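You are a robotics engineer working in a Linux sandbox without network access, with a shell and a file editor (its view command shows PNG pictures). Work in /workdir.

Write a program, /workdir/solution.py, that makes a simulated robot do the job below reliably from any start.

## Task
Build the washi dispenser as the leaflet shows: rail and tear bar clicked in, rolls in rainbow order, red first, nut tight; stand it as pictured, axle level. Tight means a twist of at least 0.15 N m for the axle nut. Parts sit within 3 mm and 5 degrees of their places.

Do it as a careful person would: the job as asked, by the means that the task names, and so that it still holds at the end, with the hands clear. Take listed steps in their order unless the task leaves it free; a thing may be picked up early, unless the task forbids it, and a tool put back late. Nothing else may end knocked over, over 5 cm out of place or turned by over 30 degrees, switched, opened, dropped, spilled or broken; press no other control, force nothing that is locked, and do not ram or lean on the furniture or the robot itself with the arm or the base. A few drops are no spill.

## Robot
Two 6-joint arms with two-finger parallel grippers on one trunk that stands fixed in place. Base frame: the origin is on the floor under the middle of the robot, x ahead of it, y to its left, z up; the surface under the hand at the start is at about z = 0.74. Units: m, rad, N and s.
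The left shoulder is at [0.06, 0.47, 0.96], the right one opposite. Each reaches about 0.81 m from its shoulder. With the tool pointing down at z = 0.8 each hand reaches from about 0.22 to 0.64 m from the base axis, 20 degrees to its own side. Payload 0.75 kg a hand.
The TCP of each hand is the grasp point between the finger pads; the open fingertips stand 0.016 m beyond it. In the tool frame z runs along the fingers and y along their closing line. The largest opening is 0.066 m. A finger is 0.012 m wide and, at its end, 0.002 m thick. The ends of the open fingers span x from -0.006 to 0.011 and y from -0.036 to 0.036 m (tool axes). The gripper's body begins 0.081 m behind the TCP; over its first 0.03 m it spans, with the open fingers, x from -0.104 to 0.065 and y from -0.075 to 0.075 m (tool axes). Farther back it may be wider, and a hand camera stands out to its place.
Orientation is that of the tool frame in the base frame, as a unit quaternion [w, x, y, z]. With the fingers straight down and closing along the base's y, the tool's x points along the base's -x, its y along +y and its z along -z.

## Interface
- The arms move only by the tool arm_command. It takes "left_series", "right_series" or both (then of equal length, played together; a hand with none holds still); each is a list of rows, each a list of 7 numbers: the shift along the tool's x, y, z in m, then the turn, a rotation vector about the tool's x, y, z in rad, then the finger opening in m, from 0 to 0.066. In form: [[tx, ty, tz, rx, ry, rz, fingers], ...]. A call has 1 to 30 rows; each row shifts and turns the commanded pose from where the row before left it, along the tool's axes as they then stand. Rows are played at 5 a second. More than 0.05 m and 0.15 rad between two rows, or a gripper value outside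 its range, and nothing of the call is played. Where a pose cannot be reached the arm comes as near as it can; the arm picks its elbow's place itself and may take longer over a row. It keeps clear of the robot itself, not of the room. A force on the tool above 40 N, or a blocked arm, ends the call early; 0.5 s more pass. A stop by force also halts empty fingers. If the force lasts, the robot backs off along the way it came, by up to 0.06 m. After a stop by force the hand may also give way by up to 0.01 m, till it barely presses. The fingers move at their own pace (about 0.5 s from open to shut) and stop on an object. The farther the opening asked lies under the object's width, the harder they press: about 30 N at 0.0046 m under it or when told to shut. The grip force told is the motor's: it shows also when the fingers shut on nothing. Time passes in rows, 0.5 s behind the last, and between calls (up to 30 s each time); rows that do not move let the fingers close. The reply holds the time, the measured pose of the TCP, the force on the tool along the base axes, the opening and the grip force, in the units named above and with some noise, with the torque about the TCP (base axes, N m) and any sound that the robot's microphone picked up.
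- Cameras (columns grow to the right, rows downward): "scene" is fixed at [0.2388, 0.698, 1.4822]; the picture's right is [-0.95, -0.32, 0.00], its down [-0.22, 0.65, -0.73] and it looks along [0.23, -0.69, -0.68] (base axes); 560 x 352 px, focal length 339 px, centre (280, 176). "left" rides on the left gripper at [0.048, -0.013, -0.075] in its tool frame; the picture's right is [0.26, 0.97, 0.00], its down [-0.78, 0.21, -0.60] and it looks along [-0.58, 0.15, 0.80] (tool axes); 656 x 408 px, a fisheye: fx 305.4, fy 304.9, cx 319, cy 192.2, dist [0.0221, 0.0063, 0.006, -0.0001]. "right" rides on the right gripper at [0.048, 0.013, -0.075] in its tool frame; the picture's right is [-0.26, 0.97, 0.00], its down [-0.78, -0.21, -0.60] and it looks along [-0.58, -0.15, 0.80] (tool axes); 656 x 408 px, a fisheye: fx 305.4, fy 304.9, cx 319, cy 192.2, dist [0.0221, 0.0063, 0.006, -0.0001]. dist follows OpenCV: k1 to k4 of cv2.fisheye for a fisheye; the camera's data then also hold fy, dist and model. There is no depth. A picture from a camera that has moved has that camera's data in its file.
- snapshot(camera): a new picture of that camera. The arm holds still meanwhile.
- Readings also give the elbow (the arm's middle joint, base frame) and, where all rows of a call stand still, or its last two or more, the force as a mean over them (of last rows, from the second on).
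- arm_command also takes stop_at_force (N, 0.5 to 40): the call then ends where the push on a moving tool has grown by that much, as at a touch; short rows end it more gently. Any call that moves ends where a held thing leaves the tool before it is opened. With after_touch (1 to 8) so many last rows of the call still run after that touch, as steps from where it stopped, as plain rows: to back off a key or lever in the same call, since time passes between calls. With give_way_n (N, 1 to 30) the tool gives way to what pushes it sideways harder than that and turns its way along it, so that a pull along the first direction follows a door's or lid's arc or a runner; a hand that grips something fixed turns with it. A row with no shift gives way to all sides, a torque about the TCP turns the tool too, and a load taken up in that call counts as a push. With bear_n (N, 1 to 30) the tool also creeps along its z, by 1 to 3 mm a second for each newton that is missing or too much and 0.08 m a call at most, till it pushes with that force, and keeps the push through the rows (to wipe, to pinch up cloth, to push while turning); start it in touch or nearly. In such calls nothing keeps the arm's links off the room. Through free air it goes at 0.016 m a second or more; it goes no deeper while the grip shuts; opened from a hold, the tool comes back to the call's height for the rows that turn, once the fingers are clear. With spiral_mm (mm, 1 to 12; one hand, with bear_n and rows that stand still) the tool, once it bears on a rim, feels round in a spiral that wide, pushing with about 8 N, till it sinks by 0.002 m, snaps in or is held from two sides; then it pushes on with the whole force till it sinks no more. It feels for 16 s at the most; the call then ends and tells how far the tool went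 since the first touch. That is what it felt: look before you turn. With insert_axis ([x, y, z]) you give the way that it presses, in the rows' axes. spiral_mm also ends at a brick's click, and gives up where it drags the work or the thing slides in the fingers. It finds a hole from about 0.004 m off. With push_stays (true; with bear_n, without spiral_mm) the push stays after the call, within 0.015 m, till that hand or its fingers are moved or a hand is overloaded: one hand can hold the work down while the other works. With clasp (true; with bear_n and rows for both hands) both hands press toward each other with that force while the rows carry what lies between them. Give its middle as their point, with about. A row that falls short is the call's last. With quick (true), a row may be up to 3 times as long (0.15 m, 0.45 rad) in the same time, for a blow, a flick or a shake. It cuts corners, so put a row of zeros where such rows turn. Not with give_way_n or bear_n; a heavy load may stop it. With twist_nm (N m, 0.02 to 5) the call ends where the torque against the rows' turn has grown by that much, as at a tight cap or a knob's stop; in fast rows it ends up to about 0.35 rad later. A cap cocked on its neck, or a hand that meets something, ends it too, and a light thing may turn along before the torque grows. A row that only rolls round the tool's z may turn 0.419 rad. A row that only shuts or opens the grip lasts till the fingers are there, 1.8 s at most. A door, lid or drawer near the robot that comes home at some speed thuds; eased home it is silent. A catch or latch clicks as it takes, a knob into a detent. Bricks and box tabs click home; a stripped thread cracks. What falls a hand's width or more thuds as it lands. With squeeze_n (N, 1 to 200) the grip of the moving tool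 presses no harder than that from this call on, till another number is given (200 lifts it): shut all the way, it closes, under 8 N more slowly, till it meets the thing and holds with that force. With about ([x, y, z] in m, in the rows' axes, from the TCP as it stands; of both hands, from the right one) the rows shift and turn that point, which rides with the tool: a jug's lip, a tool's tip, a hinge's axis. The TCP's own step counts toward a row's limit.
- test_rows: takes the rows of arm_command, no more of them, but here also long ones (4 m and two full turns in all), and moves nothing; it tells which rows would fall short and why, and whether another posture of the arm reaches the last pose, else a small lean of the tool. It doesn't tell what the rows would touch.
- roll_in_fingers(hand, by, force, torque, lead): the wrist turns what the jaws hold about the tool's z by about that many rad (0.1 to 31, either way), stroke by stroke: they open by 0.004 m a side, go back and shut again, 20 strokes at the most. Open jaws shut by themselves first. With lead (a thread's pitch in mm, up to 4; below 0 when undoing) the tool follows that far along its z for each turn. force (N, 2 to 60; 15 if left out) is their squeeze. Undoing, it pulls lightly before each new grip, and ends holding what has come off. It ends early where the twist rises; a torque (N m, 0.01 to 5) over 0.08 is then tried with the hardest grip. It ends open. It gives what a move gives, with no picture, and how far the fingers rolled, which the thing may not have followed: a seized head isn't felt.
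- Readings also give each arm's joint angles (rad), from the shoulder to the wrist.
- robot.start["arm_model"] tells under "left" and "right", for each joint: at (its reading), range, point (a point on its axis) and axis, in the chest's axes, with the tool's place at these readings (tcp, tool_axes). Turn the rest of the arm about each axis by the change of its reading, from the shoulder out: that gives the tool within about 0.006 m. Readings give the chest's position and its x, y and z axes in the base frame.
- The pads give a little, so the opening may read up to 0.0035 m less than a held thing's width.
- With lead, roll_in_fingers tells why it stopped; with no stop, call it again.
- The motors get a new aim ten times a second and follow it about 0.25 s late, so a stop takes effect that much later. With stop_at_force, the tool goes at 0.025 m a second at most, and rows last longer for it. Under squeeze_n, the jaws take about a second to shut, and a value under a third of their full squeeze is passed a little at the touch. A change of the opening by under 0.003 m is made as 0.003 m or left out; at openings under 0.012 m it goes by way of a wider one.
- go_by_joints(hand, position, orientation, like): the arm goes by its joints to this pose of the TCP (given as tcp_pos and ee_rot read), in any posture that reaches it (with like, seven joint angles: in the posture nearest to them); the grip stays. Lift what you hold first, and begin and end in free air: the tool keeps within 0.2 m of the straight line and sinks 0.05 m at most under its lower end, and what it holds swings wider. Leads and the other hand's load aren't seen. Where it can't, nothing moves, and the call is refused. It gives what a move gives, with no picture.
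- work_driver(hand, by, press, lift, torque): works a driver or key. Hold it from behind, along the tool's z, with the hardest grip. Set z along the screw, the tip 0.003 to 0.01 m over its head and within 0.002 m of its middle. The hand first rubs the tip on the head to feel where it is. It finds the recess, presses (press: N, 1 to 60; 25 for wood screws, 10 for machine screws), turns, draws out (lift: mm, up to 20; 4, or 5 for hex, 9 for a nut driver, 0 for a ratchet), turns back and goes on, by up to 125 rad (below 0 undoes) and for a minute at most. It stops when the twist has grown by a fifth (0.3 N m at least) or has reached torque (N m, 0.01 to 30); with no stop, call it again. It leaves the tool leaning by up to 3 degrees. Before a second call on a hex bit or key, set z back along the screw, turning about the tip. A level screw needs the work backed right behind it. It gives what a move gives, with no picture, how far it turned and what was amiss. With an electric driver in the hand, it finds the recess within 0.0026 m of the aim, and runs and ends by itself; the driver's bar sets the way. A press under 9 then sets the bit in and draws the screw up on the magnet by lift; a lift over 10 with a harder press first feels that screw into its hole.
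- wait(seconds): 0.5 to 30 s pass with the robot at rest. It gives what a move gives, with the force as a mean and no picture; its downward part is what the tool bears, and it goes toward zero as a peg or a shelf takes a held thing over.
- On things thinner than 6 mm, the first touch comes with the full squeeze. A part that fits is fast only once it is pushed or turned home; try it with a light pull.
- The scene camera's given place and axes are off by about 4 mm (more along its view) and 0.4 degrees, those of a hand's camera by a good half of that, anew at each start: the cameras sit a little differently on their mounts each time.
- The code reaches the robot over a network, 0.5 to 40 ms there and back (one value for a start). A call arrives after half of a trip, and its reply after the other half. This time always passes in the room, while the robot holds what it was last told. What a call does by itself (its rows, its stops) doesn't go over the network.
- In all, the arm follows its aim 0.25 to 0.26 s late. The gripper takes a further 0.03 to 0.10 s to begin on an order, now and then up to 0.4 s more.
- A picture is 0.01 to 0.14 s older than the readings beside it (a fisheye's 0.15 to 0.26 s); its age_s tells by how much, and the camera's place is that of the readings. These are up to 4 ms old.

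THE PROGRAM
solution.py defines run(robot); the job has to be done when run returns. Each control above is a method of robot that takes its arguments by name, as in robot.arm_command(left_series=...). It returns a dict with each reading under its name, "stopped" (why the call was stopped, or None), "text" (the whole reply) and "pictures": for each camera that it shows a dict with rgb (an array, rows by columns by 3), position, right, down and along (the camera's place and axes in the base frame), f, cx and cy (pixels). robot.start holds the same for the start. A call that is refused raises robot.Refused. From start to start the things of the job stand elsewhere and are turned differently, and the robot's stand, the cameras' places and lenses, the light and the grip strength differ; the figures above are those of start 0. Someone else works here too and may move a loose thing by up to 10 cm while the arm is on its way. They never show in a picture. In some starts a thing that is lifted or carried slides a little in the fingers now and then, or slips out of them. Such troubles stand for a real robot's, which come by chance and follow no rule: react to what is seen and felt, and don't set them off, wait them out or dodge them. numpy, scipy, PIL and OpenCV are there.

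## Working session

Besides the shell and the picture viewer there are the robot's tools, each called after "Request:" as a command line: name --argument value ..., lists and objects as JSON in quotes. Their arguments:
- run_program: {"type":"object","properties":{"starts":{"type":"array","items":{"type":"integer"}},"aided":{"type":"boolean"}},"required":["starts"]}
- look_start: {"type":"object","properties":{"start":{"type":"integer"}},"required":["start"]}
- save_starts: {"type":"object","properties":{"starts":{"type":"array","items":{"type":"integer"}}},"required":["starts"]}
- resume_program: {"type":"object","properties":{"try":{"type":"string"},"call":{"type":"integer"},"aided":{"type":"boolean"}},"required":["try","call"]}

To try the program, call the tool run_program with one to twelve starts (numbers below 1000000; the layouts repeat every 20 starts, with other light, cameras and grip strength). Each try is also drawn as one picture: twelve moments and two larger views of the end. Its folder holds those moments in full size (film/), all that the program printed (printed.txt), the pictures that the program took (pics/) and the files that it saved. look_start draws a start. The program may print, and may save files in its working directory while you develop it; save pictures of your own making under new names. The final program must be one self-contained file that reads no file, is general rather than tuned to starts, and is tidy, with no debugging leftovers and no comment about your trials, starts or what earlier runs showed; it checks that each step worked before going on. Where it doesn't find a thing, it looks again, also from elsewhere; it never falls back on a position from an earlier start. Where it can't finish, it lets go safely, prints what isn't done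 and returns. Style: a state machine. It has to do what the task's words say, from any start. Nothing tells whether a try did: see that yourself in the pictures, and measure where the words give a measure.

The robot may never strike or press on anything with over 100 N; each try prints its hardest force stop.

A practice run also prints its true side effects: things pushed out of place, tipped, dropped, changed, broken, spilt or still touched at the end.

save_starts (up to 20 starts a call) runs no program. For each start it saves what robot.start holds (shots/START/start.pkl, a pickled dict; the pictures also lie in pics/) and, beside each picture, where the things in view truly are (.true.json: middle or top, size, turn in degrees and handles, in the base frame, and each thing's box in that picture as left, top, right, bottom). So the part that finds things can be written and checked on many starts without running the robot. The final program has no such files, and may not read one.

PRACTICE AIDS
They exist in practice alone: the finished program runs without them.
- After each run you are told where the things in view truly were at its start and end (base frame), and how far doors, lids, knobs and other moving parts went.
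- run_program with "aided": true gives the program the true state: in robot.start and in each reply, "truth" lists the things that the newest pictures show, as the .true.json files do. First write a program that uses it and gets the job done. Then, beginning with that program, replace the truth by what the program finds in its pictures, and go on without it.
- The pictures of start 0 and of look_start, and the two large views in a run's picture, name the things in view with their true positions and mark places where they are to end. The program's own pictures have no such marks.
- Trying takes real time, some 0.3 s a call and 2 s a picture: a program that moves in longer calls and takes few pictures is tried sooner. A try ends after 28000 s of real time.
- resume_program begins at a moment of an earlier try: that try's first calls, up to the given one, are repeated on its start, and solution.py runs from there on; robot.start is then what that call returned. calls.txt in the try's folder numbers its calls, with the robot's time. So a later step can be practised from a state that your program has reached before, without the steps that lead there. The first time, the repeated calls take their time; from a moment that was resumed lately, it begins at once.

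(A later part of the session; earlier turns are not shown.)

View /workdir/view/a.png

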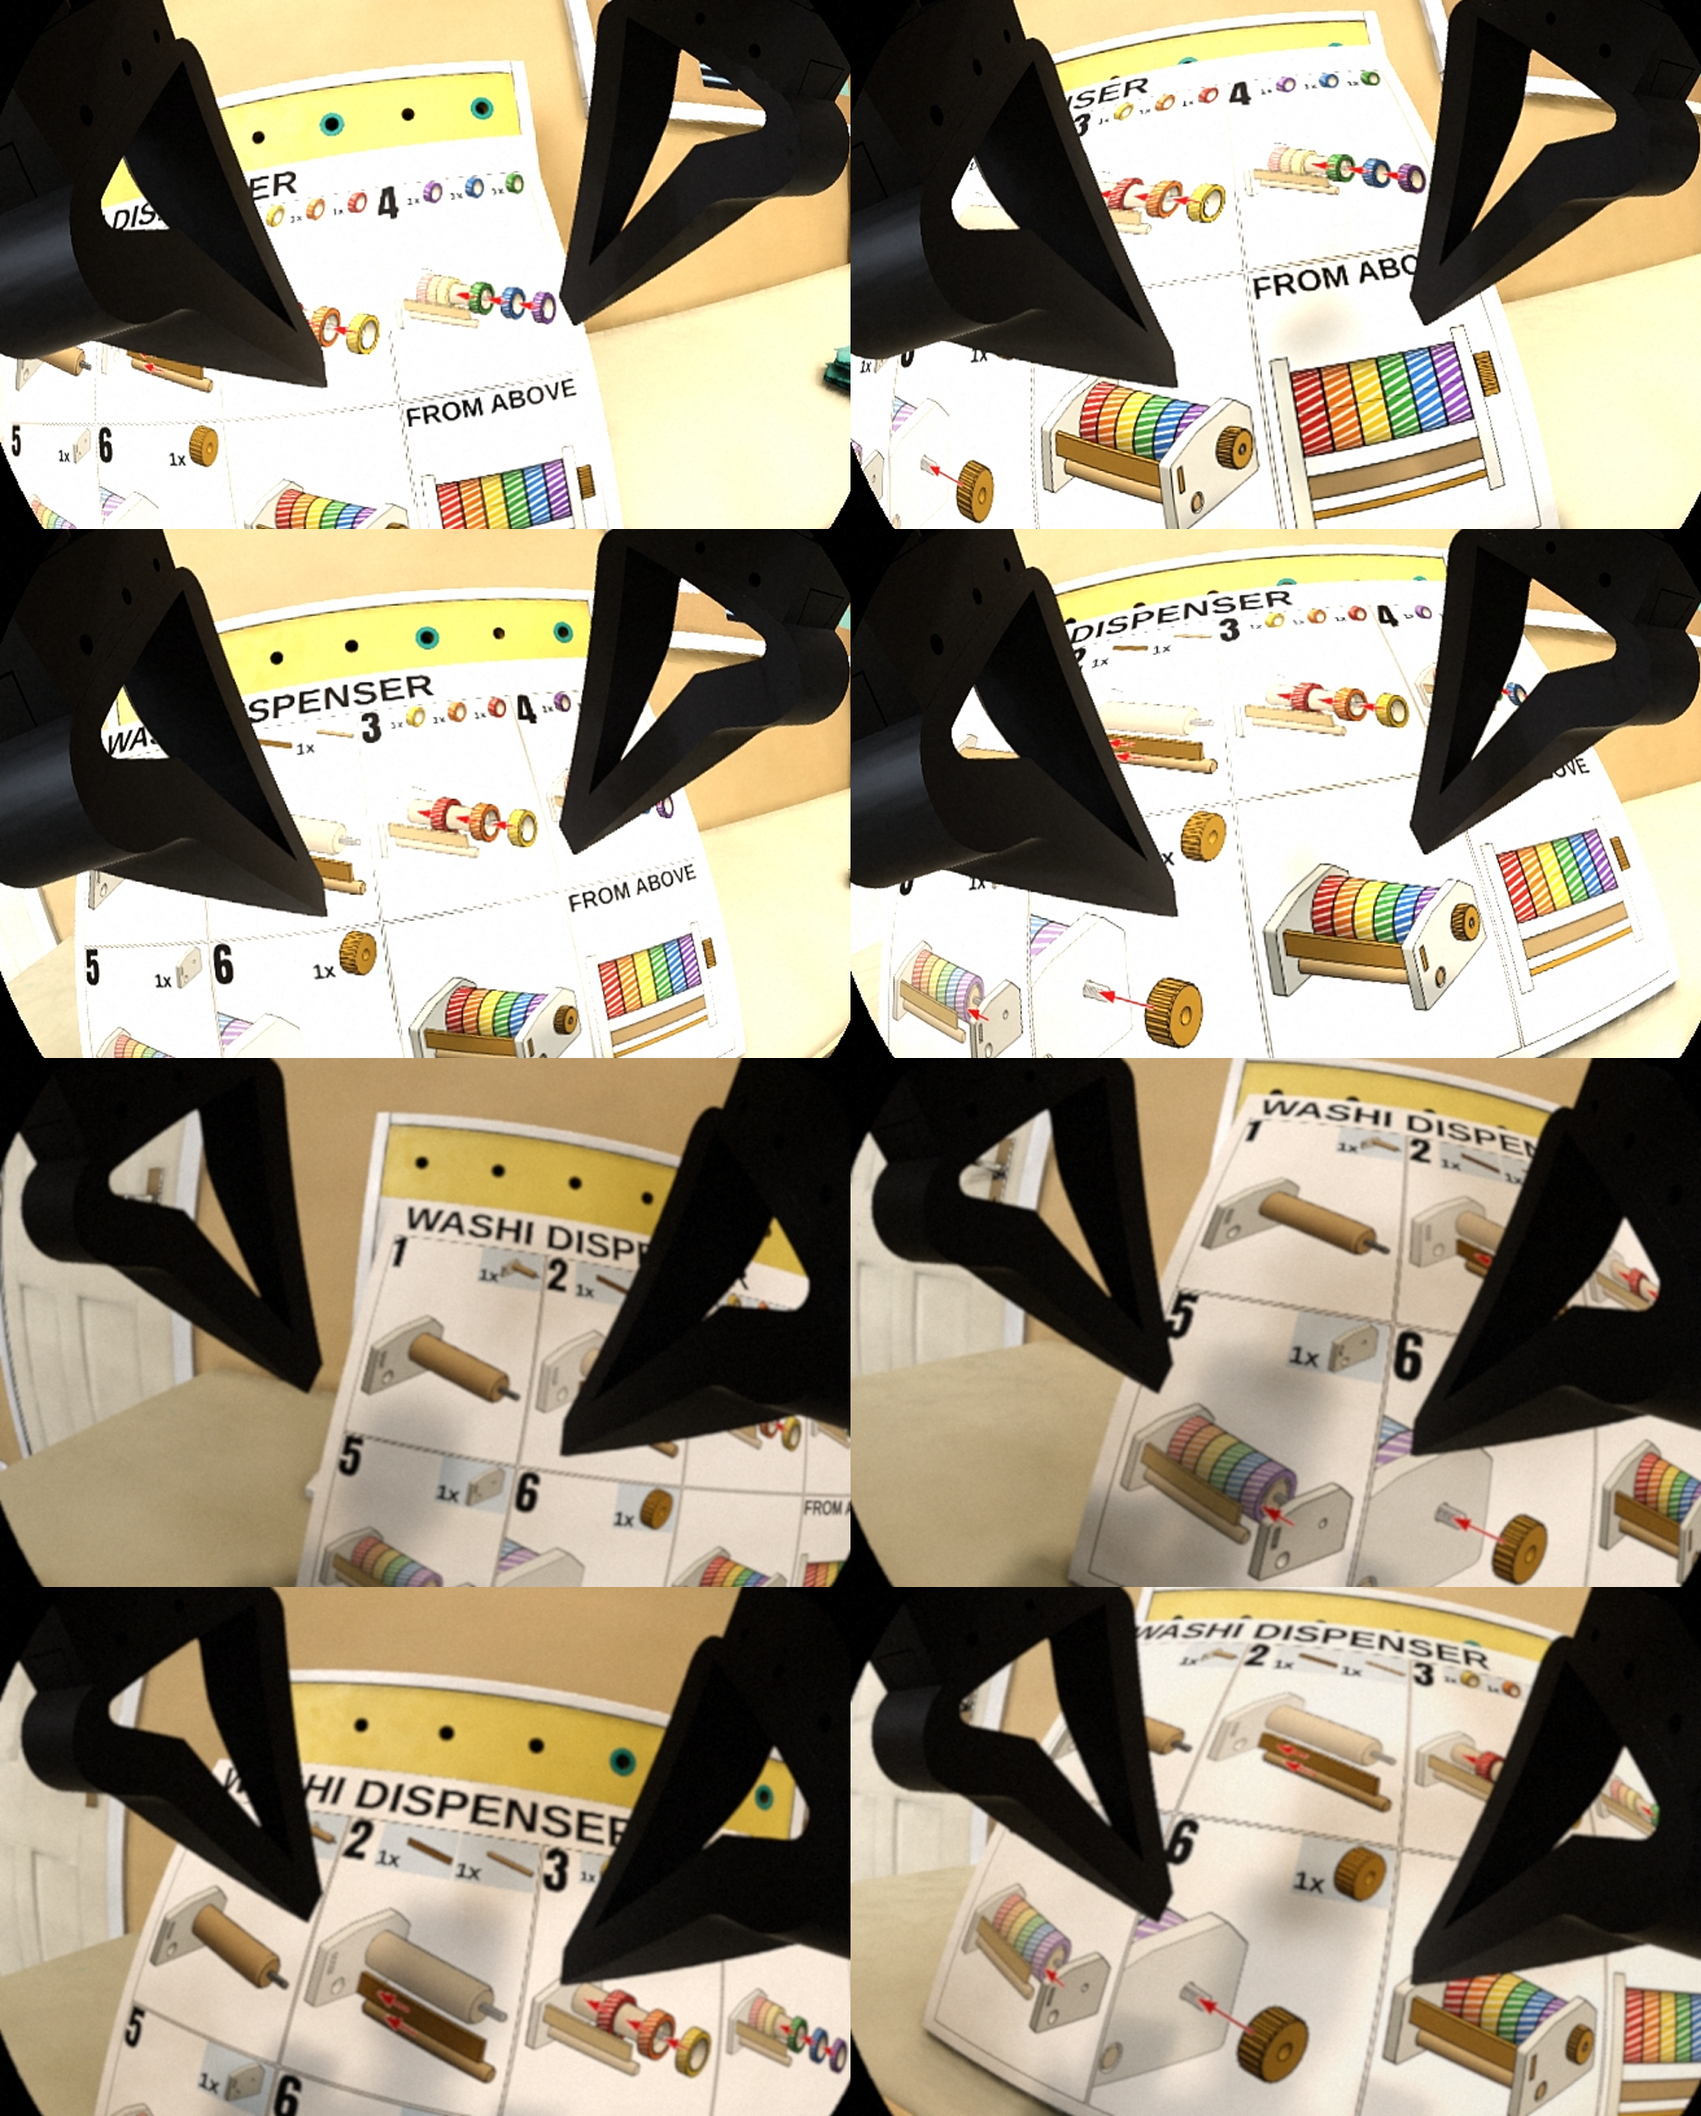

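View /workdir/view/b.png

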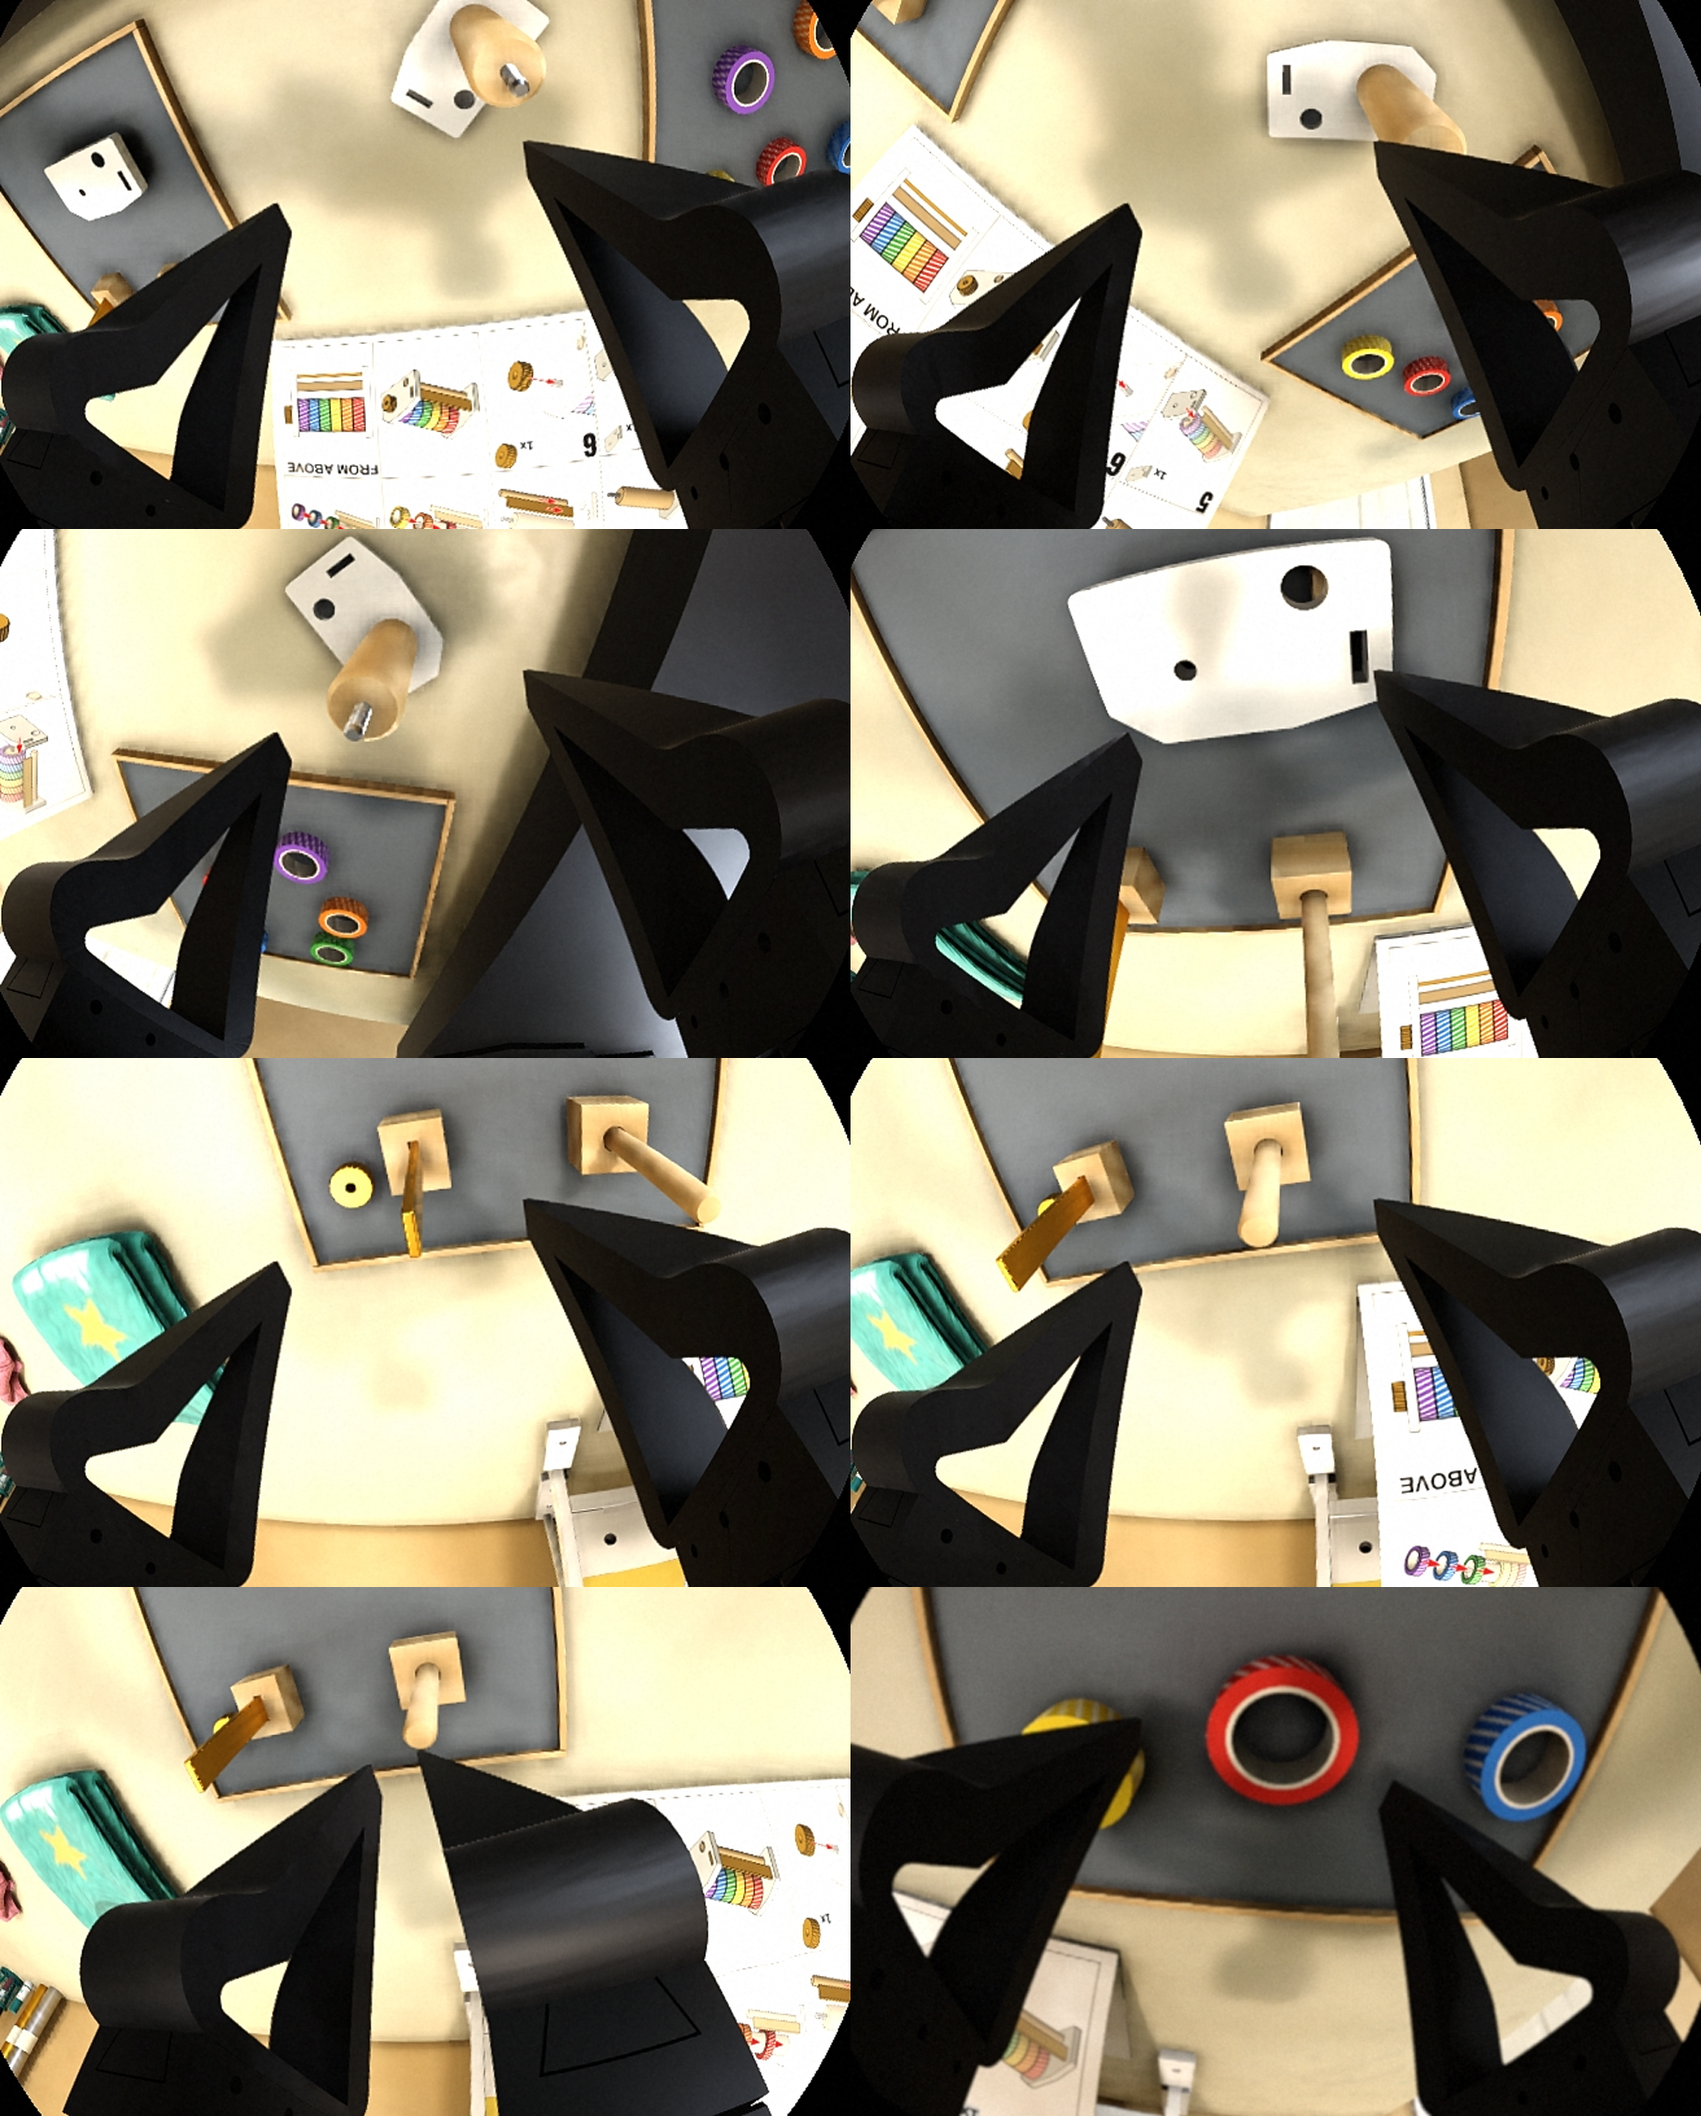

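```bash
cd /workdir; python3 - <<'E'
import pickle,numpy as np,cv2
for cam in ('left','right'):
    ims=[cv2.resize(pickle.load(open(f'shots/{s}/start.pkl','rb'))['pictures'][cam]['rgb'][0:300,60:640],None,fx=.68,fy=.68,interpolation=cv2.INTER_AREA) for s in range(20)]
    m=np.vstack([np.hstack(ims[i*4:i*4+4]) for i in range(5)])
    cv2.imwrite(f'view/m_{cam}.png',m[...,::-1])
E
```

```text
(no output)
```

View /workdir/view/m_right.png

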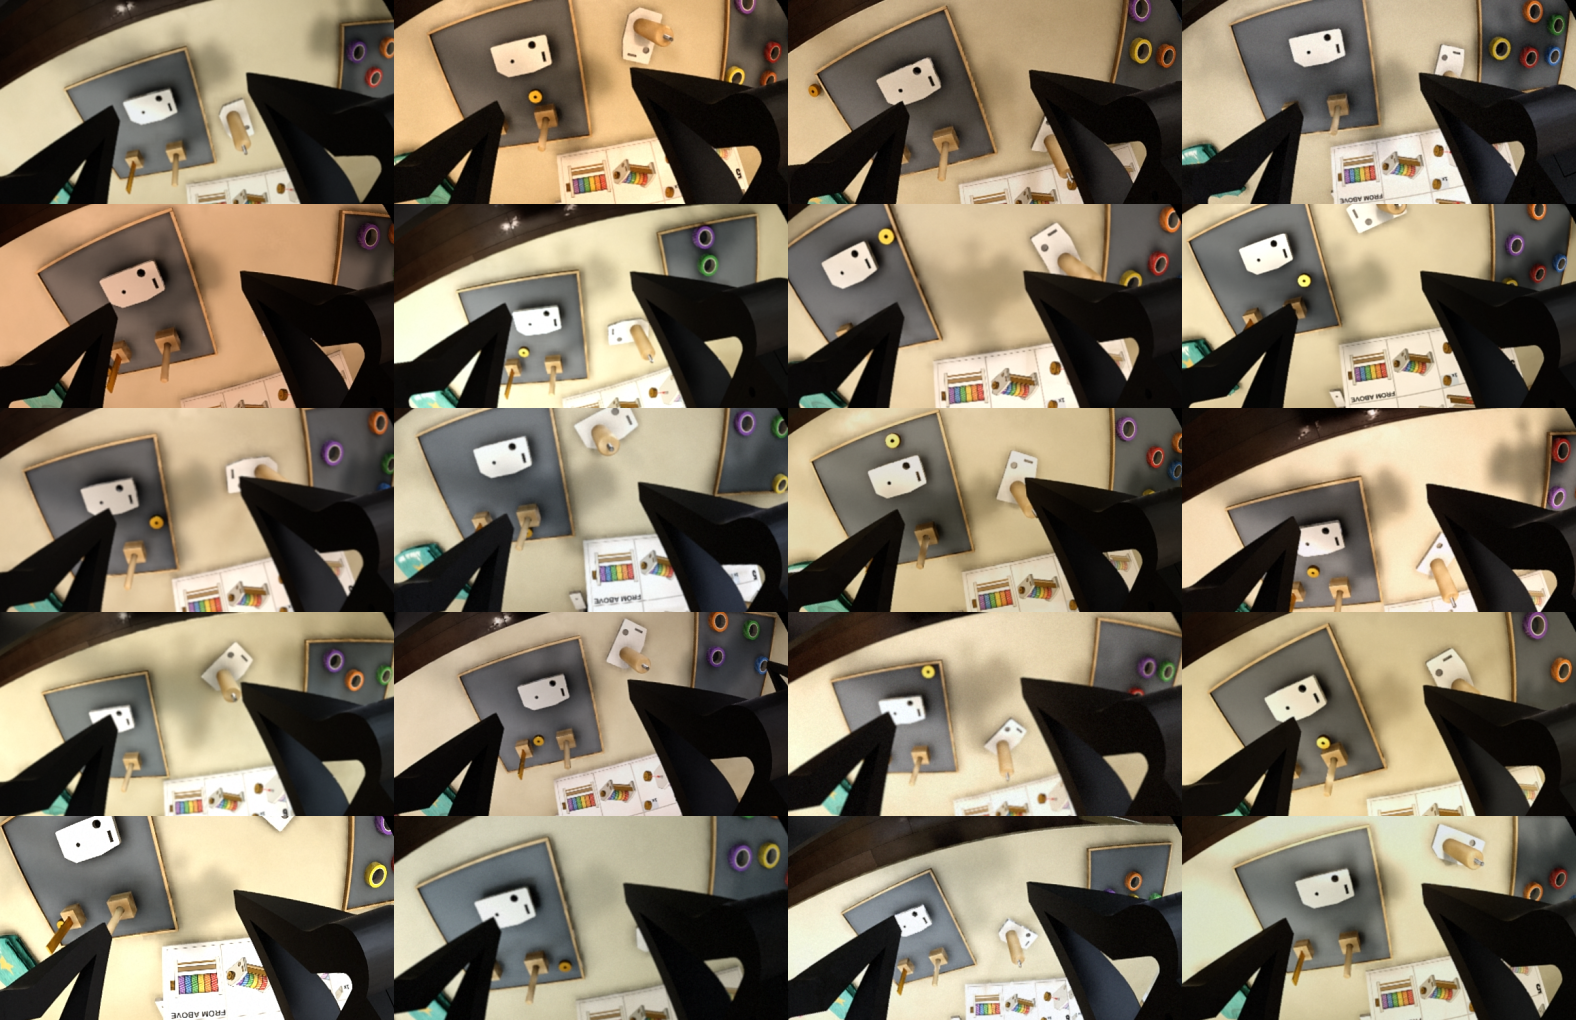

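```bash
cd /workdir
cat > dev/base0.py <<'E'
import numpy as np, pickle, time
from scipy.spatial.transform import Rotation as Rot
np.set_printoptions(precision=4,suppress=True,linewidth=200)
def q2R(q): return Rot.from_quat([q[1],q[2],q[3],q[0]]).as_matrix()
DOWN=np.array([[-1,0,0],[0,1,0],[0,0,-1.]])
def Rv(v): return Rot.from_rotvec(v).as_matrix()
def Rz(a): return Rv([0,0,a])
def Ry(a): return Rv([0,a,0])
def Rx(a): return Rv([a,0,0])
def rv(R): return Rot.from_matrix(R).as_rotvec()
LO=np.array([-3.05,-1.81,0.25,-3.05,-1.83,-3.05]);HI=np.array([3.05,1.22,3.1,3.05,2.19,3.05])
class Arm:
    def __init__(s,robot,side):
        s.r=robot;s.side=side;s.last=robot.start;s.sg=1 if side=='right' else -1
        s.sh=np.array([0.06,-0.47*s.sg,0.96])
        s.p=np.array(s.last[side+'_tcp_pos']);s.R=q2R(s.last[side+'_ee_rot']);s.g=0.066;s.log=[]
    def q(s,o=None):
        q=np.array((o or s.last)[s.side+'_joint angles'])[[0,1,3,4,5,6]]
        return q*[s.sg,1,1,s.sg,1,s.sg]
    def fk(s,q):
        R=Rz(q[0])@Ry(q[1]);p=s.sh+R@[0.0595,0,0.3];R=R@Ry(q[2]);p=p+R@[0,0,0.3]
        R=R@Rz(q[3])@Ry(q[4])@Rz(q[5]);return p+R@[0,0,0.2],R
    def ik(s,p,R):
        w=p-0.2*R[:,2]-s.sh;a1=np.arctan2(w[1],w[0]);r=np.hypot(w[0],w[1]);d=np.hypot(r,w[2])
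        l1=np.hypot(0.0595,0.3);o=np.arctan2(0.0595,0.3)
        c=(d*d-l1*l1-0.09)/(0.6*l1)
        if abs(c)>1: return None
        e=np.arccos(c);a2=np.arctan2(r,w[2])-np.arctan2(0.3*np.sin(e),l1+0.3*c)-o;a3=e+o
        W=(Rz(a1)@Ry(a2+a3)).T@R
        q=np.array([a1,a2,a3,np.arctan2(W[1,2],W[0,2]),np.arccos(W[2,2]),np.arctan2(W[2,1],-W[2,0])])
        return q if np.all(q>LO) and np.all(q<HI) else None
    def rows(s,p,R,step=0.03):
        v=rv(s.R.T@R)
        n=max(1,int(np.ceil(np.linalg.norm(p-s.p)/step)),int(np.ceil(np.linalg.norm(v)/0.14)))
        rows=[];Rc=s.R.copy();d=(p-s.p)/n
        for i in range(n):
            rows.append([*map(float,Rc.T@d),*map(float,v/n),s.g]);Rc=Rc@Rv(v/n)
        s.p=p;s.R=R
        return rows
    def play(s,rows,**kw):
        o=s.r.arm_command(**{s.side+'_series':rows},**kw);s.last=o
        s.log.append((s.p.copy(),s.R.copy(),{k:v for k,v in o.items() if k not in('pictures','truth')}))
        extra=[l for l in o['text'].split('\n') if not l.startswith(('left_','right_','clock','chest','left joints','right joints'))]
        if extra or o['stopped']: print('  !!',extra,o['stopped'])
        return o
    def move(s,p,R,g=None,still=2,step=0.03,**kw):
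        if g is not None: s.g=g
        p=np.array(p,float)
        if s.ik(p,R) is None: print('unreachable',p); return None
        rows=s.rows(p,R,step)+[[0,0,0,0,0,0,s.g]]*still
        while len(rows)>30: s.play(rows[:25]); rows=rows[25:]
        return s.play(rows,**kw)
E
cat dev/base0.py > solution.py; cat >> solution.py <<'E'
def run(robot):
    A=Arm(robot,'right');L=Arm(robot,'left')
    T={t['name']:t for t in robot.start['truth']}
    L.move([0.3,0.35,1.0],DOWN)
    pics=[]
    def look(arm,p,R,tag,g=None):
        o=arm.move(p,R,g)
        if o is None: return
        pic=robot.snapshot(camera=arm.side)['pictures'][arm.side]
        pics.append(dict(side=arm.side,pic=pic,q=arm.q(),qc=arm.ik(arm.p,arm.R),tag=tag,g=o[arm.side+'_gripper_width']))
    rng=np.random.default_rng(0)
    b=np.array(T['dispenser axle']['centre']);e=np.array(T['end plate']['centre']);tr=np.array(T['dispenser parts tray']['centre'])
    A.move([b[0],b[1],0.95],DOWN)
    for yaw in (-1.8,-1.0,0,0.9,1.8,2.7):
        f=Rz(yaw)@[1,0,0]
        look(A,[b[0],b[1],0.885]-0.03*f,Rz(yaw)@Ry(0.2)@DOWN,'base')
        if yaw in (0,0.9,-1.0):
            A.move([b[0],b[1],0.885]-0.085*f,Rz(yaw)@DOWN)
            look(A,[b[0],b[1],0.81]-0.085*f,Rz(yaw)@Ry(-0.3)@DOWN,'baselow')
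            A.move([b[0],b[1],0.89]-0.085*f,Rz(yaw)@DOWN)
    A.move([e[0],e[1],0.9],Rz(2.7)@DOWN)
    for yaw in (2.7,1.8,0.9,0,-0.9,-1.8):
        f=Rz(yaw)@[1,0,0]
        look(A,[e[0],e[1],0.815]-0.02*f,Rz(yaw)@DOWN,'end')
    A.move([e[0]-0.08,e[1],0.82],DOWN)
    look(A,[e[0]-0.06,e[1],0.785],Ry(-0.9)@DOWN,'endlow')
    look(A,[e[0]+0.04,e[1]-0.04,0.82],Ry(-0.9)@DOWN,'rods')
    A.move([e[0],e[1],0.92],DOWN)
    for i in range(24):
        yaw=rng.uniform(-0.8,1.6) if i>5 else 0.0;f=Rz(yaw)@[1,0,0]
        p=np.array([tr[0],tr[1],rng.uniform(0.9,1.0)])+[*rng.uniform(-0.06,0.06,2),0]-0.04*f
        look(A,p,Rv([*rng.uniform(-0.3,0.3,2),0])@Rz(yaw)@DOWN,'tray')
    A.move([0.3,-0.35,1.0],DOWN)
    tr=np.array(T['tape tray']['centre'])
    for i in range(20):
        yaw=-rng.uniform(-0.8,1.6) if i>5 else 0.0;f=Rz(yaw)@[1,0,0]
        p=np.array([tr[0],tr[1],rng.uniform(0.84,1.0)])+[*rng.uniform(-0.06,0.06,2),0]-0.04*f
        look(L,p,Rv([*rng.uniform(-0.3,0.3,2),0])@Rz(yaw)@DOWN,'tray')
    r=np.array(T['red striped washi roll']['centre'])
    look(L,r+[0,0,0.04],DOWN,'roll')
    pickle.dump(dict(pics=pics,T=T,log={'right':A.log,'left':L.log}),open('pics.pkl','wb'))
E
```

```text
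(no output)
```

Request:
run_program --starts '[1,13,7]' --aided true

```text
start 1: the program ran to its end; ended at 166 s after 136 calls; force stops 0; side effects: none; picture: runs/005_start1/film.png
truly, at the start (base frame, m): dispenser axle middle [0.398, -0.081, 0.8], turned 158.0 degrees; red striped washi roll middle [0.455, 0.24, 0.753], turned -1.0 degrees; orange striped washi roll middle [0.524, 0.243, 0.753], turned 100.0 degrees; yellow striped washi roll middle [0.503, 0.128, 0.753], turned 162.0 degrees; green striped washi roll middle [0.317, 0.327, 0.753], turned 37.0 degrees; blue striped washi roll middle [0.416, 0.32, 0.753], turned 56.0 degrees; purple striped washi roll middle [0.348, 0.14, 0.753], turned 91.0 degrees; end plate middle [0.387, -0.279, 0.762], turned -94.0 degrees; tear bar middle [0.501, -0.371, 0.8], turned -94.0 degrees; foot rail middle [0.508, -0.273, 0.8], turned -94.0 degrees; axle nut middle [0.465, -0.281, 0.751], turned -101.0 degrees; dispenser parts tray middle [0.435, -0.318, 0.755], turned -94.0 degrees; tape tray middle [0.422, 0.227, 0.745], turned -92.0 degrees; dispenser leaflet middle [0.72, -0.076, 0.873], turned -91.0 degrees
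truly, at the end (base frame, m): dispenser axle middle [0.398, -0.081, 0.8], turned 158.0 degrees; red striped washi roll middle [0.455, 0.24, 0.753], turned -1.0 degrees; orange striped washi roll middle [0.524, 0.243, 0.753], turned 100.0 degrees; yellow striped washi roll middle [0.503, 0.128, 0.753], turned 162.0 degrees; green striped washi roll middle [0.317, 0.327, 0.753], turned 37.0 degrees; blue striped washi roll middle [0.416, 0.32, 0.753], turned 56.0 degrees; purple striped washi roll middle [0.348, 0.14, 0.753], turned 91.0 degrees; end plate middle [0.387, -0.279, 0.762], turned -94.0 degrees; tear bar middle [0.501, -0.371, 0.8], turned -94.0 degrees; foot rail middle [0.508, -0.273, 0.8], turned -94.0 degrees; axle nut middle [0.465, -0.281, 0.751], turned -101.0 degrees; tape tray middle [0.422, 0.227, 0.745], turned -92.0 degrees; dispenser parts tray middle [0.435, -0.318, 0.755], turned -94.0 degrees; dispenser leaflet middle [0.72, -0.076, 0.873], turned -91.0 degrees

start 13: the program ran to its end; ended at 171 s after 136 calls; force stops 0; side effects: none; picture: runs/005_start13/film.png
truly, at the start (base frame, m): dispenser axle middle [0.342, -0.051, 0.8], turned -35.0 degrees; red striped washi roll middle [0.529, 0.199, 0.753], turned -175.0 degrees; orange striped washi roll middle [0.315, 0.161, 0.753], turned 168.0 degrees; yellow striped washi roll middle [0.531, 0.119, 0.753], turned -53.0 degrees; green striped washi roll middle [0.34, 0.265, 0.753], turned 59.0 degrees; blue striped washi roll middle [0.434, 0.316, 0.753], turned -22.0 degrees; purple striped washi roll middle [0.394, 0.152, 0.753], turned 155.0 degrees; end plate middle [0.389, -0.232, 0.762], turned -91.0 degrees; tear bar middle [0.507, -0.32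, 0.8], turned -91.0 degrees; foot rail middle [0.51, -0.221, 0.8], turned -91.0 degrees; axle nut middle [0.498, -0.283, 0.751], turned -132.0 degrees; tape tray middle [0.433, 0.223, 0.745], turned -96.0 degrees; dispenser parts tray middle [0.438, -0.269, 0.755], turned -91.0 degrees
truly, at the end (base frame, m): dispenser axle middle [0.342, -0.051, 0.8], turned -35.0 degrees; red striped washi roll middle [0.529, 0.199, 0.753], turned -175.0 degrees; orange striped washi roll middle [0.315, 0.161, 0.753], turned 168.0 degrees; yellow striped washi roll middle [0.531, 0.119, 0.753], turned -53.0 degrees; green striped washi roll middle [0.34, 0.265, 0.753], turned 59.0 degrees; blue striped washi roll middle [0.434, 0.316, 0.753], turned -22.0 degrees; purple striped washi roll middle [0.394, 0.152, 0.753], turned 155.0 degrees; end plate middle [0.389, -0.232, 0.762], turned -91.0 degrees; tear bar middle [0.507, -0.32, 0.8], turned -91.0 degrees; foot rail middle [0.51, -0.221, 0.8], turned -91.0 degrees; axle nut middle [0.498, -0.283, 0.751], turned -132.0 degrees; tape tray middle [0.433, 0.223, 0.745], turned -96.0 degrees; dispenser parts tray middle [0.438, -0.269, 0.755], turned -91.0 degrees; dispenser leaflet middle [0.729, -0.081, 0.873], turned -89.0 degrees

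start 7: the program ran to its end; ended at 166 s after 136 calls; force stops 0; side effects: none; picture: runs/005_start7/film.png
truly, at the start (base frame, m): dispenser axle middle [0.305, -0.04, 0.8], turned 105.0 degrees; red striped washi roll middle [0.468, 0.339, 0.753], turned -117.0 degrees; orange striped washi roll middle [0.316, 0.303, 0.753], turned -147.0 degrees; yellow striped washi roll middle [0.498, 0.246, 0.753], turned -91.0 degrees; green striped washi roll middle [0.276, 0.402, 0.753], turned 9.0 degrees; blue striped washi roll middle [0.445, 0.419, 0.753], turned 106.0 degrees; purple striped washi roll middle [0.395, 0.246, 0.753], turned 8.0 degrees; end plate middle [0.338, -0.242, 0.762], turned -90.0 degrees; tear bar middle [0.459, -0.327, 0.8], turned -90.0 degrees; foot rail middle [0.458, -0.228, 0.8], turned -90.0 degrees; axle nut middle [0.406, -0.192, 0.751], turned 150.0 degrees; tape tray middle [0.397, 0.32, 0.745], turned -84.0 degrees; dispenser parts tray middle [0.389, -0.278, 0.755], turned -90.0 degrees; dispenser leaflet middle [0.679, 0.041, 0.873], turned -91.0 degrees
truly, at the end (base frame, m): dispenser axle middle [0.305, -0.04, 0.8], turned 105.0 degrees; red striped washi roll middle [0.468, 0.339, 0.753], turned -117.0 degrees; orange striped washi roll middle [0.316, 0.303, 0.753], turned -147.0 degrees; yellow striped washi roll middle [0.498, 0.246, 0.753], turned -91.0 degrees; green striped washi roll middle [0.276, 0.402, 0.753], turned 9.0 degrees; blue striped washi roll middle [0.445, 0.419, 0.753], turned 106.0 degrees; purple striped washi roll middle [0.395, 0.246, 0.753], turned 8.0 degrees; end plate middle [0.338, -0.242, 0.762], turned -90.0 degrees; tear bar middle [0.459, -0.327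, 0.8], turned -90.0 degrees; foot rail middle [0.458, -0.228, 0.8], turned -90.0 degrees; axle nut middle [0.406, -0.192, 0.751], turned 150.0 degrees; tape tray middle [0.397, 0.32, 0.745], turned -84.0 degrees; dispenser parts tray middle [0.389, -0.278, 0.755], turned -90.0 degrees; dispenser leaflet middle [0.679, 0.041, 0.873], turned -91.0 degrees; folded teal t-shirt middle [0.58, -0.604, 0.771], turned -89.0 degrees; folded teal t-shirt middle [0.59, -0.6, 0.75], turned -91.0 degrees
  !! ["right hand out of reach, approached as far as the arm can: row 5 (row 5: the arm would meet the robot's body; short by 0.003 m and 0.07 rad)"] None
```

```bash
cd /workdir; cat runs/005_start*/printed.txt; cat > dev/an1.py <<'E'
import sys;sys.path.insert(0,'dev')
from base0 import *
class F: pass
def mk(side):
    r=F();r.start=pickle.load(open('shots/0/start.pkl','rb'));return Arm(r,side)
def jac(A,q):
    p,R=A.fk(q);J=[]
    for i in range(6):
        d=np.zeros(6);d[i]=1e-6;p2,R2=A.fk(q+d);J.append(np.r_[(p2-p),rv(R2@R.T)]/1e-6)
    return np.array(J).T
if __name__=='__main__':
  for s in (1,13,7):
    D=pickle.load(open(f'runs/005_start{s}/pics.pkl','rb'))
    for side in ('right','left'):
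        A=mk(side);E=[];Tq=[];prev=None
        for k,(p,R,o) in enumerate(D['log'][side]):
            q=A.q(o);qc=A.ik(p,R)
            if 'out of reach' in o['text']: print('short at',k,p,q,qc); break
            pm=np.array(o[side+'_tcp_pos'])
            tau=jac(A,q).T@np.r_[o.get(side+'_mean force',o[side+'_force']),o[side+'_wrist_torque']]
            E.append(qc-q);Tq.append(tau)
            if s==1 and side=='right' and k<24: print(np.round((qc-q)*1000,0),np.round(tau,2),np.round(q-prev,2) if prev is not None else '',np.round((A.fk(q)[0]-pm)*1000,1))
            prev=q
        E=np.array(E);Tq=np.array(Tq)
        print(s,side,'Kp',-(E*Tq).sum(0)/(E*E).sum(0),'maxerr',np.percentile(abs(E),95,axis=0),'mean',E.mean(0))
E
python3 dev/an1.py
```

```text
  !! ["right hand out of reach, approached as far as the arm can: row 5 (row 5: the arm would meet the robot's body; short by 0.003 m and 0.07 rad)"] None
[ 2.  8. -8.  2.  2.  5.] [ 0.06  0.76  2.27  0.01  1.63 -0.06]  [0.3 0.  0.3]
[ 6.  2. 10.  1. -3.  8.] [-0.17 -1.01 -0.89 -0.01 -0.25 -0.04] [-0.01  0.03  0.18  0.11 -0.39  1.75] [-0.1  0.2 -0.3]
[-3.  5. -7.  1.  2. -4.] [ 0.33  0.71  2.3  -0.12  1.54  0.05] [ 0.    0.02 -0.02  0.1   0.14 -0.82] [-0.4  0.3 -0.3]
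[ -3.   8. -14.   0.   5.   4.] [ 0.22  0.59  2.12  0.09  1.65 -0.04] [ 0.17  0.12 -0.24 -0.2   0.16  0.22] [-0.3 -0.1 -0.2]
[ 5.  3. -0.  3. -2.  7.] [-0.57  1.31  2.59  0.1   2.   -0.08] [ 0.09  0.23 -0.15 -0.26  0.08  0.14] [0.2 0.  0.4]
[ -3. -26.  16.   7.  -9.  -5.] [ 0.16 -0.72 -2.59  0.06 -2.12  0.1 ] [-0.09 -0.2   0.11  0.26 -0.05 -0.13] [0.  0.1 0. ]
[ -4. -22.  11.   5.   0.  -8.] [-0.19 -0.22 -2.17  0.02 -1.81  0.1 ] [-0.16 -0.09  0.2   0.15  0.02 -1.19] [-0.2  0.2 -0.2]
[  3. -20.   9.   0.  -3.  10.] [ 0.06  0.13 -1.79  0.   -1.32 -0.08] [ 0.15 -0.2   0.34 -0.14 -0.27  0.16] [ 0.1 -0.3 -0.1]
[ 7.  7.  9.  2. -8. 11.] [-0.13 -0.95 -0.74 -0.21 -0.09 -0.07] [ 0.11  0.03  0.22 -0.38 -0.38  0.37] [-0.  -0.3 -0.5]
[ -1. -18.  -5.   5.  -4.  -4.] [ 0.18  1.1   0.47  0.07 -0.21  0.04] [-0.11 -0.04 -0.22  0.38  0.39 -0.36] [ 0.1 -0.1 -0.3]
[-4. -0.  4.  3. -8. -7.] [0.03 0.83 2.21 0.12 1.52 0.07] [-0.14  0.2  -0.36 -0.01  0.34 -1.03] [ 0.2 -0.1 -0.5]
[ -5. -14.   5.   3.  -3.  -6.] [ 0.14  0.26 -1.46  0.14 -1.07  0.02] [-0.01 -0.3   0.53  0.01 -0.41 -0.01] [-0.5 -0.1 -0.6]
[ -3.  10.   8.  11.  -6. -10.] [ 0.3  -0.82 -0.83  0.08 -0.21  0.01] [-0.01 -0.02  0.33  0.03 -0.64 -0.04] [ 0.2 -0.2  0.3]
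[  4.  -4. -12.   2.   6.   1.] [-0.23  0.64  0.88 -0.04  0.3  -0.02] [ 0.   -0.   -0.32 -0.03  0.65  0.03] [ 0.2 -0.3 -0.4]
[ 5.  5. -3.  0. -0. -5.] [-0.29  0.58  2.12  0.17  1.47  0.08] [ 0.02  0.3  -0.5  -0.16  0.31 -0.84] [-0.2  0.3  0.3]
[ -0. -22.   8.   4.  -3.  -7.] [ 0.23 -0.2  -2.19 -0.01 -1.68  0.09] [ 0.01 -0.    0.04 -0.05 -0.19 -0.86] [-0.2  0.  -0.1]
[ -2. -12.  10.   2.  -2.  -3.] [ 0.1   0.02 -1.74  0.1  -1.1   0.09] [-0.34 -0.45  0.65  0.21 -0.16 -0.41] [ 0.4 -0.   0.2]
[-4. 12.  6.  0. -3. -3.] [ 0.13 -0.77 -0.74  0.1  -0.12  0.07] [-0.04  0.17  0.05  0.   -0.24 -0.04] [-0.  -0.3 -0.1]
[ -3. -14.   9.  -9.   0.  21.] [ 0.16  0.18 -1.67 -0.11 -1.04 -0.12] [-0.01 -0.02  0.07  0.01 -0.03  0.87] [ 0.3  0.2 -0.3]
[  5. -10.  10.  -5.  -3.   6.] [-0.11  0.26 -1.44 -0.07 -0.93 -0.06] [ 0.02 -0.03  0.05 -0.   -0.02  0.95] [ 0.1  0.  -0.1]
[ 4. -7.  4. -3. -1. 11.] [-0.14  0.37 -0.44 -0.08 -0.38 -0.04] [ 0.05  0.    0.   -0.    0.    0.94] [-0.  -0.   0.1]
[ 3.  8. -4. -2.  2. 10.] [-0.07  0.38  1.84 -0.04  1.   -0.04] [ 0.02  0.02 -0.05 -0.    0.02  0.92] [-0.2  0.5 -0.1]
[-3.  6. -3. -5.  1. 10.] [ 0.08  0.29  1.7  -0.06  0.99 -0.08] [-0.01  0.04 -0.07  0.    0.03  0.88] [ 0.2 -0.2 -0.1]
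[  5. -12.  11.  -2.  -1.  -3.] [-0.12  0.05 -1.61 -0.03 -0.92  0.03] [ 0.08 -0.19  0.31 -0.   -0.11 -1.69] [-0.1 -0.2 -0.6]
1 right Kp [ 21.5179   5.7798 160.2838  -1.5976 -68.1492   6.721 ] maxerr [0.0094 0.021  0.013  0.011  0.0072 0.0149] mean [ 0.0013 -0.0016  0.0015 -0.0032 -0.0011  0.0025]
1 left Kp [ 29.1423   6.9629 164.2753  -1.4592  41.7674   6.8314] maxerr [0.0074 0.0131 0.0151 0.0125 0.008  0.0179] mean [-0.001  -0.002  -0.001   0.0068 -0.0008 -0.0046]
13 right Kp [23.9271 10.0847 95.4735  2.2466 16.1294  4.5828] maxerr [0.0083 0.0232 0.0167 0.012  0.0139 0.016 ] mean [ 0.0007 -0.0055  0.0041 -0.0033 -0.0034  0.0029]
13 left Kp [26.9905  5.1204 88.6407  0.3857 -4.3365  4.3456] maxerr [0.0083 0.0159 0.0225 0.0132 0.0138 0.0159] mean [-0.0021  0.0008 -0.0053  0.008   0.0028 -0.0059]
short at 24 [ 0.278 -0.242  0.785] [ 1.138  0.213  2.473 -1.271  0.536  2.3  ] [ 1.308   0.4477  2.5176 -1.691   0.8663  2.9175]
7 right Kp [29.8703 16.6378 82.0355 -5.1816  6.3016  6.5589] maxerr [0.0076 0.0157 0.0191 0.0098 0.0123 0.0113] mean [-0.0007 -0.0007 -0.0011  0.0008 -0.0009  0.0012]
7 left Kp [ 13.989  -11.1158 114.858    2.5318  40.125    3.1048] maxerr [0.0107 0.0114 0.0179 0.0141 0.0088 0.0205] mean [-0.0008 -0.0005 -0.0019  0.0072  0.0013 -0.006 ]
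```

```bash
cd /workdir; python3 - <<'E'
import pickle,cv2,numpy as np
D=pickle.load(open('runs/005_start1/pics.pkl','rb'))
P=D['pics']
print([(i,p['tag']) for i,p in enumerate(P)])
def m(ix,name,cols=3,s=1.5,box=(130,0,510,260)):
    ims=[cv2.resize(P[i]['pic']['rgb'][box[1]:box[3],box[0]:box[2]],None,fx=s,fy=s,interpolation=cv2.INTER_CUBIC) for i in ix]
    cv2.imwrite(f'view/{name}.png',np.vstack([np.hstack(ims[i:i+cols]) for i in range(0,len(ims),cols)])[...,::-1])
m([0,2,4,6,8,11,15,16,len(P)-1],'a')
E
```

```text
[(0, 'base'), (1, 'base'), (2, 'baselow'), (3, 'base'), (4, 'baselow'), (5, 'base'), (6, 'baselow'), (7, 'base'), (8, 'base'), (9, 'end'), (10, 'end'), (11, 'end'), (12, 'end'), (13, 'end'), (14, 'end'), (15, 'endlow'), (16, 'rods'), (17, 'tray'), (18, 'tray'), (19, 'tray'), (20, 'tray'), (21, 'tray'), (22, 'tray'), (23, 'tray'), (24, 'tray'), (25, 'tray'), (26, 'tray'), (27, 'tray'), (28, 'tray'), (29, 'tray'), (30, 'tray'), (31, 'tray'), (32, 'tray'), (33, 'tray'), (34, 'tray'), (35, 'tray'), (36, 'tray'), (37, 'tray'), (38, 'tray'), (39, 'tray'), (40, 'tray'), (41, 'tray'), (42, 'tray'), (43, 'tray'), (44, 'tray'), (45, 'tray'), (46, 'tray'), (47, 'tray'), (48, 'tray'), (49, 'tray'), (50, 'tray'), (51, 'tray'), (52, 'tray'), (53, 'tray'), (54, 'tray'), (55, 'tray'), (56, 'tray'), (57, 'tray'), (58, 'tray'), (59, 'tray'), (60, 'tray'), (61, 'roll')]
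```

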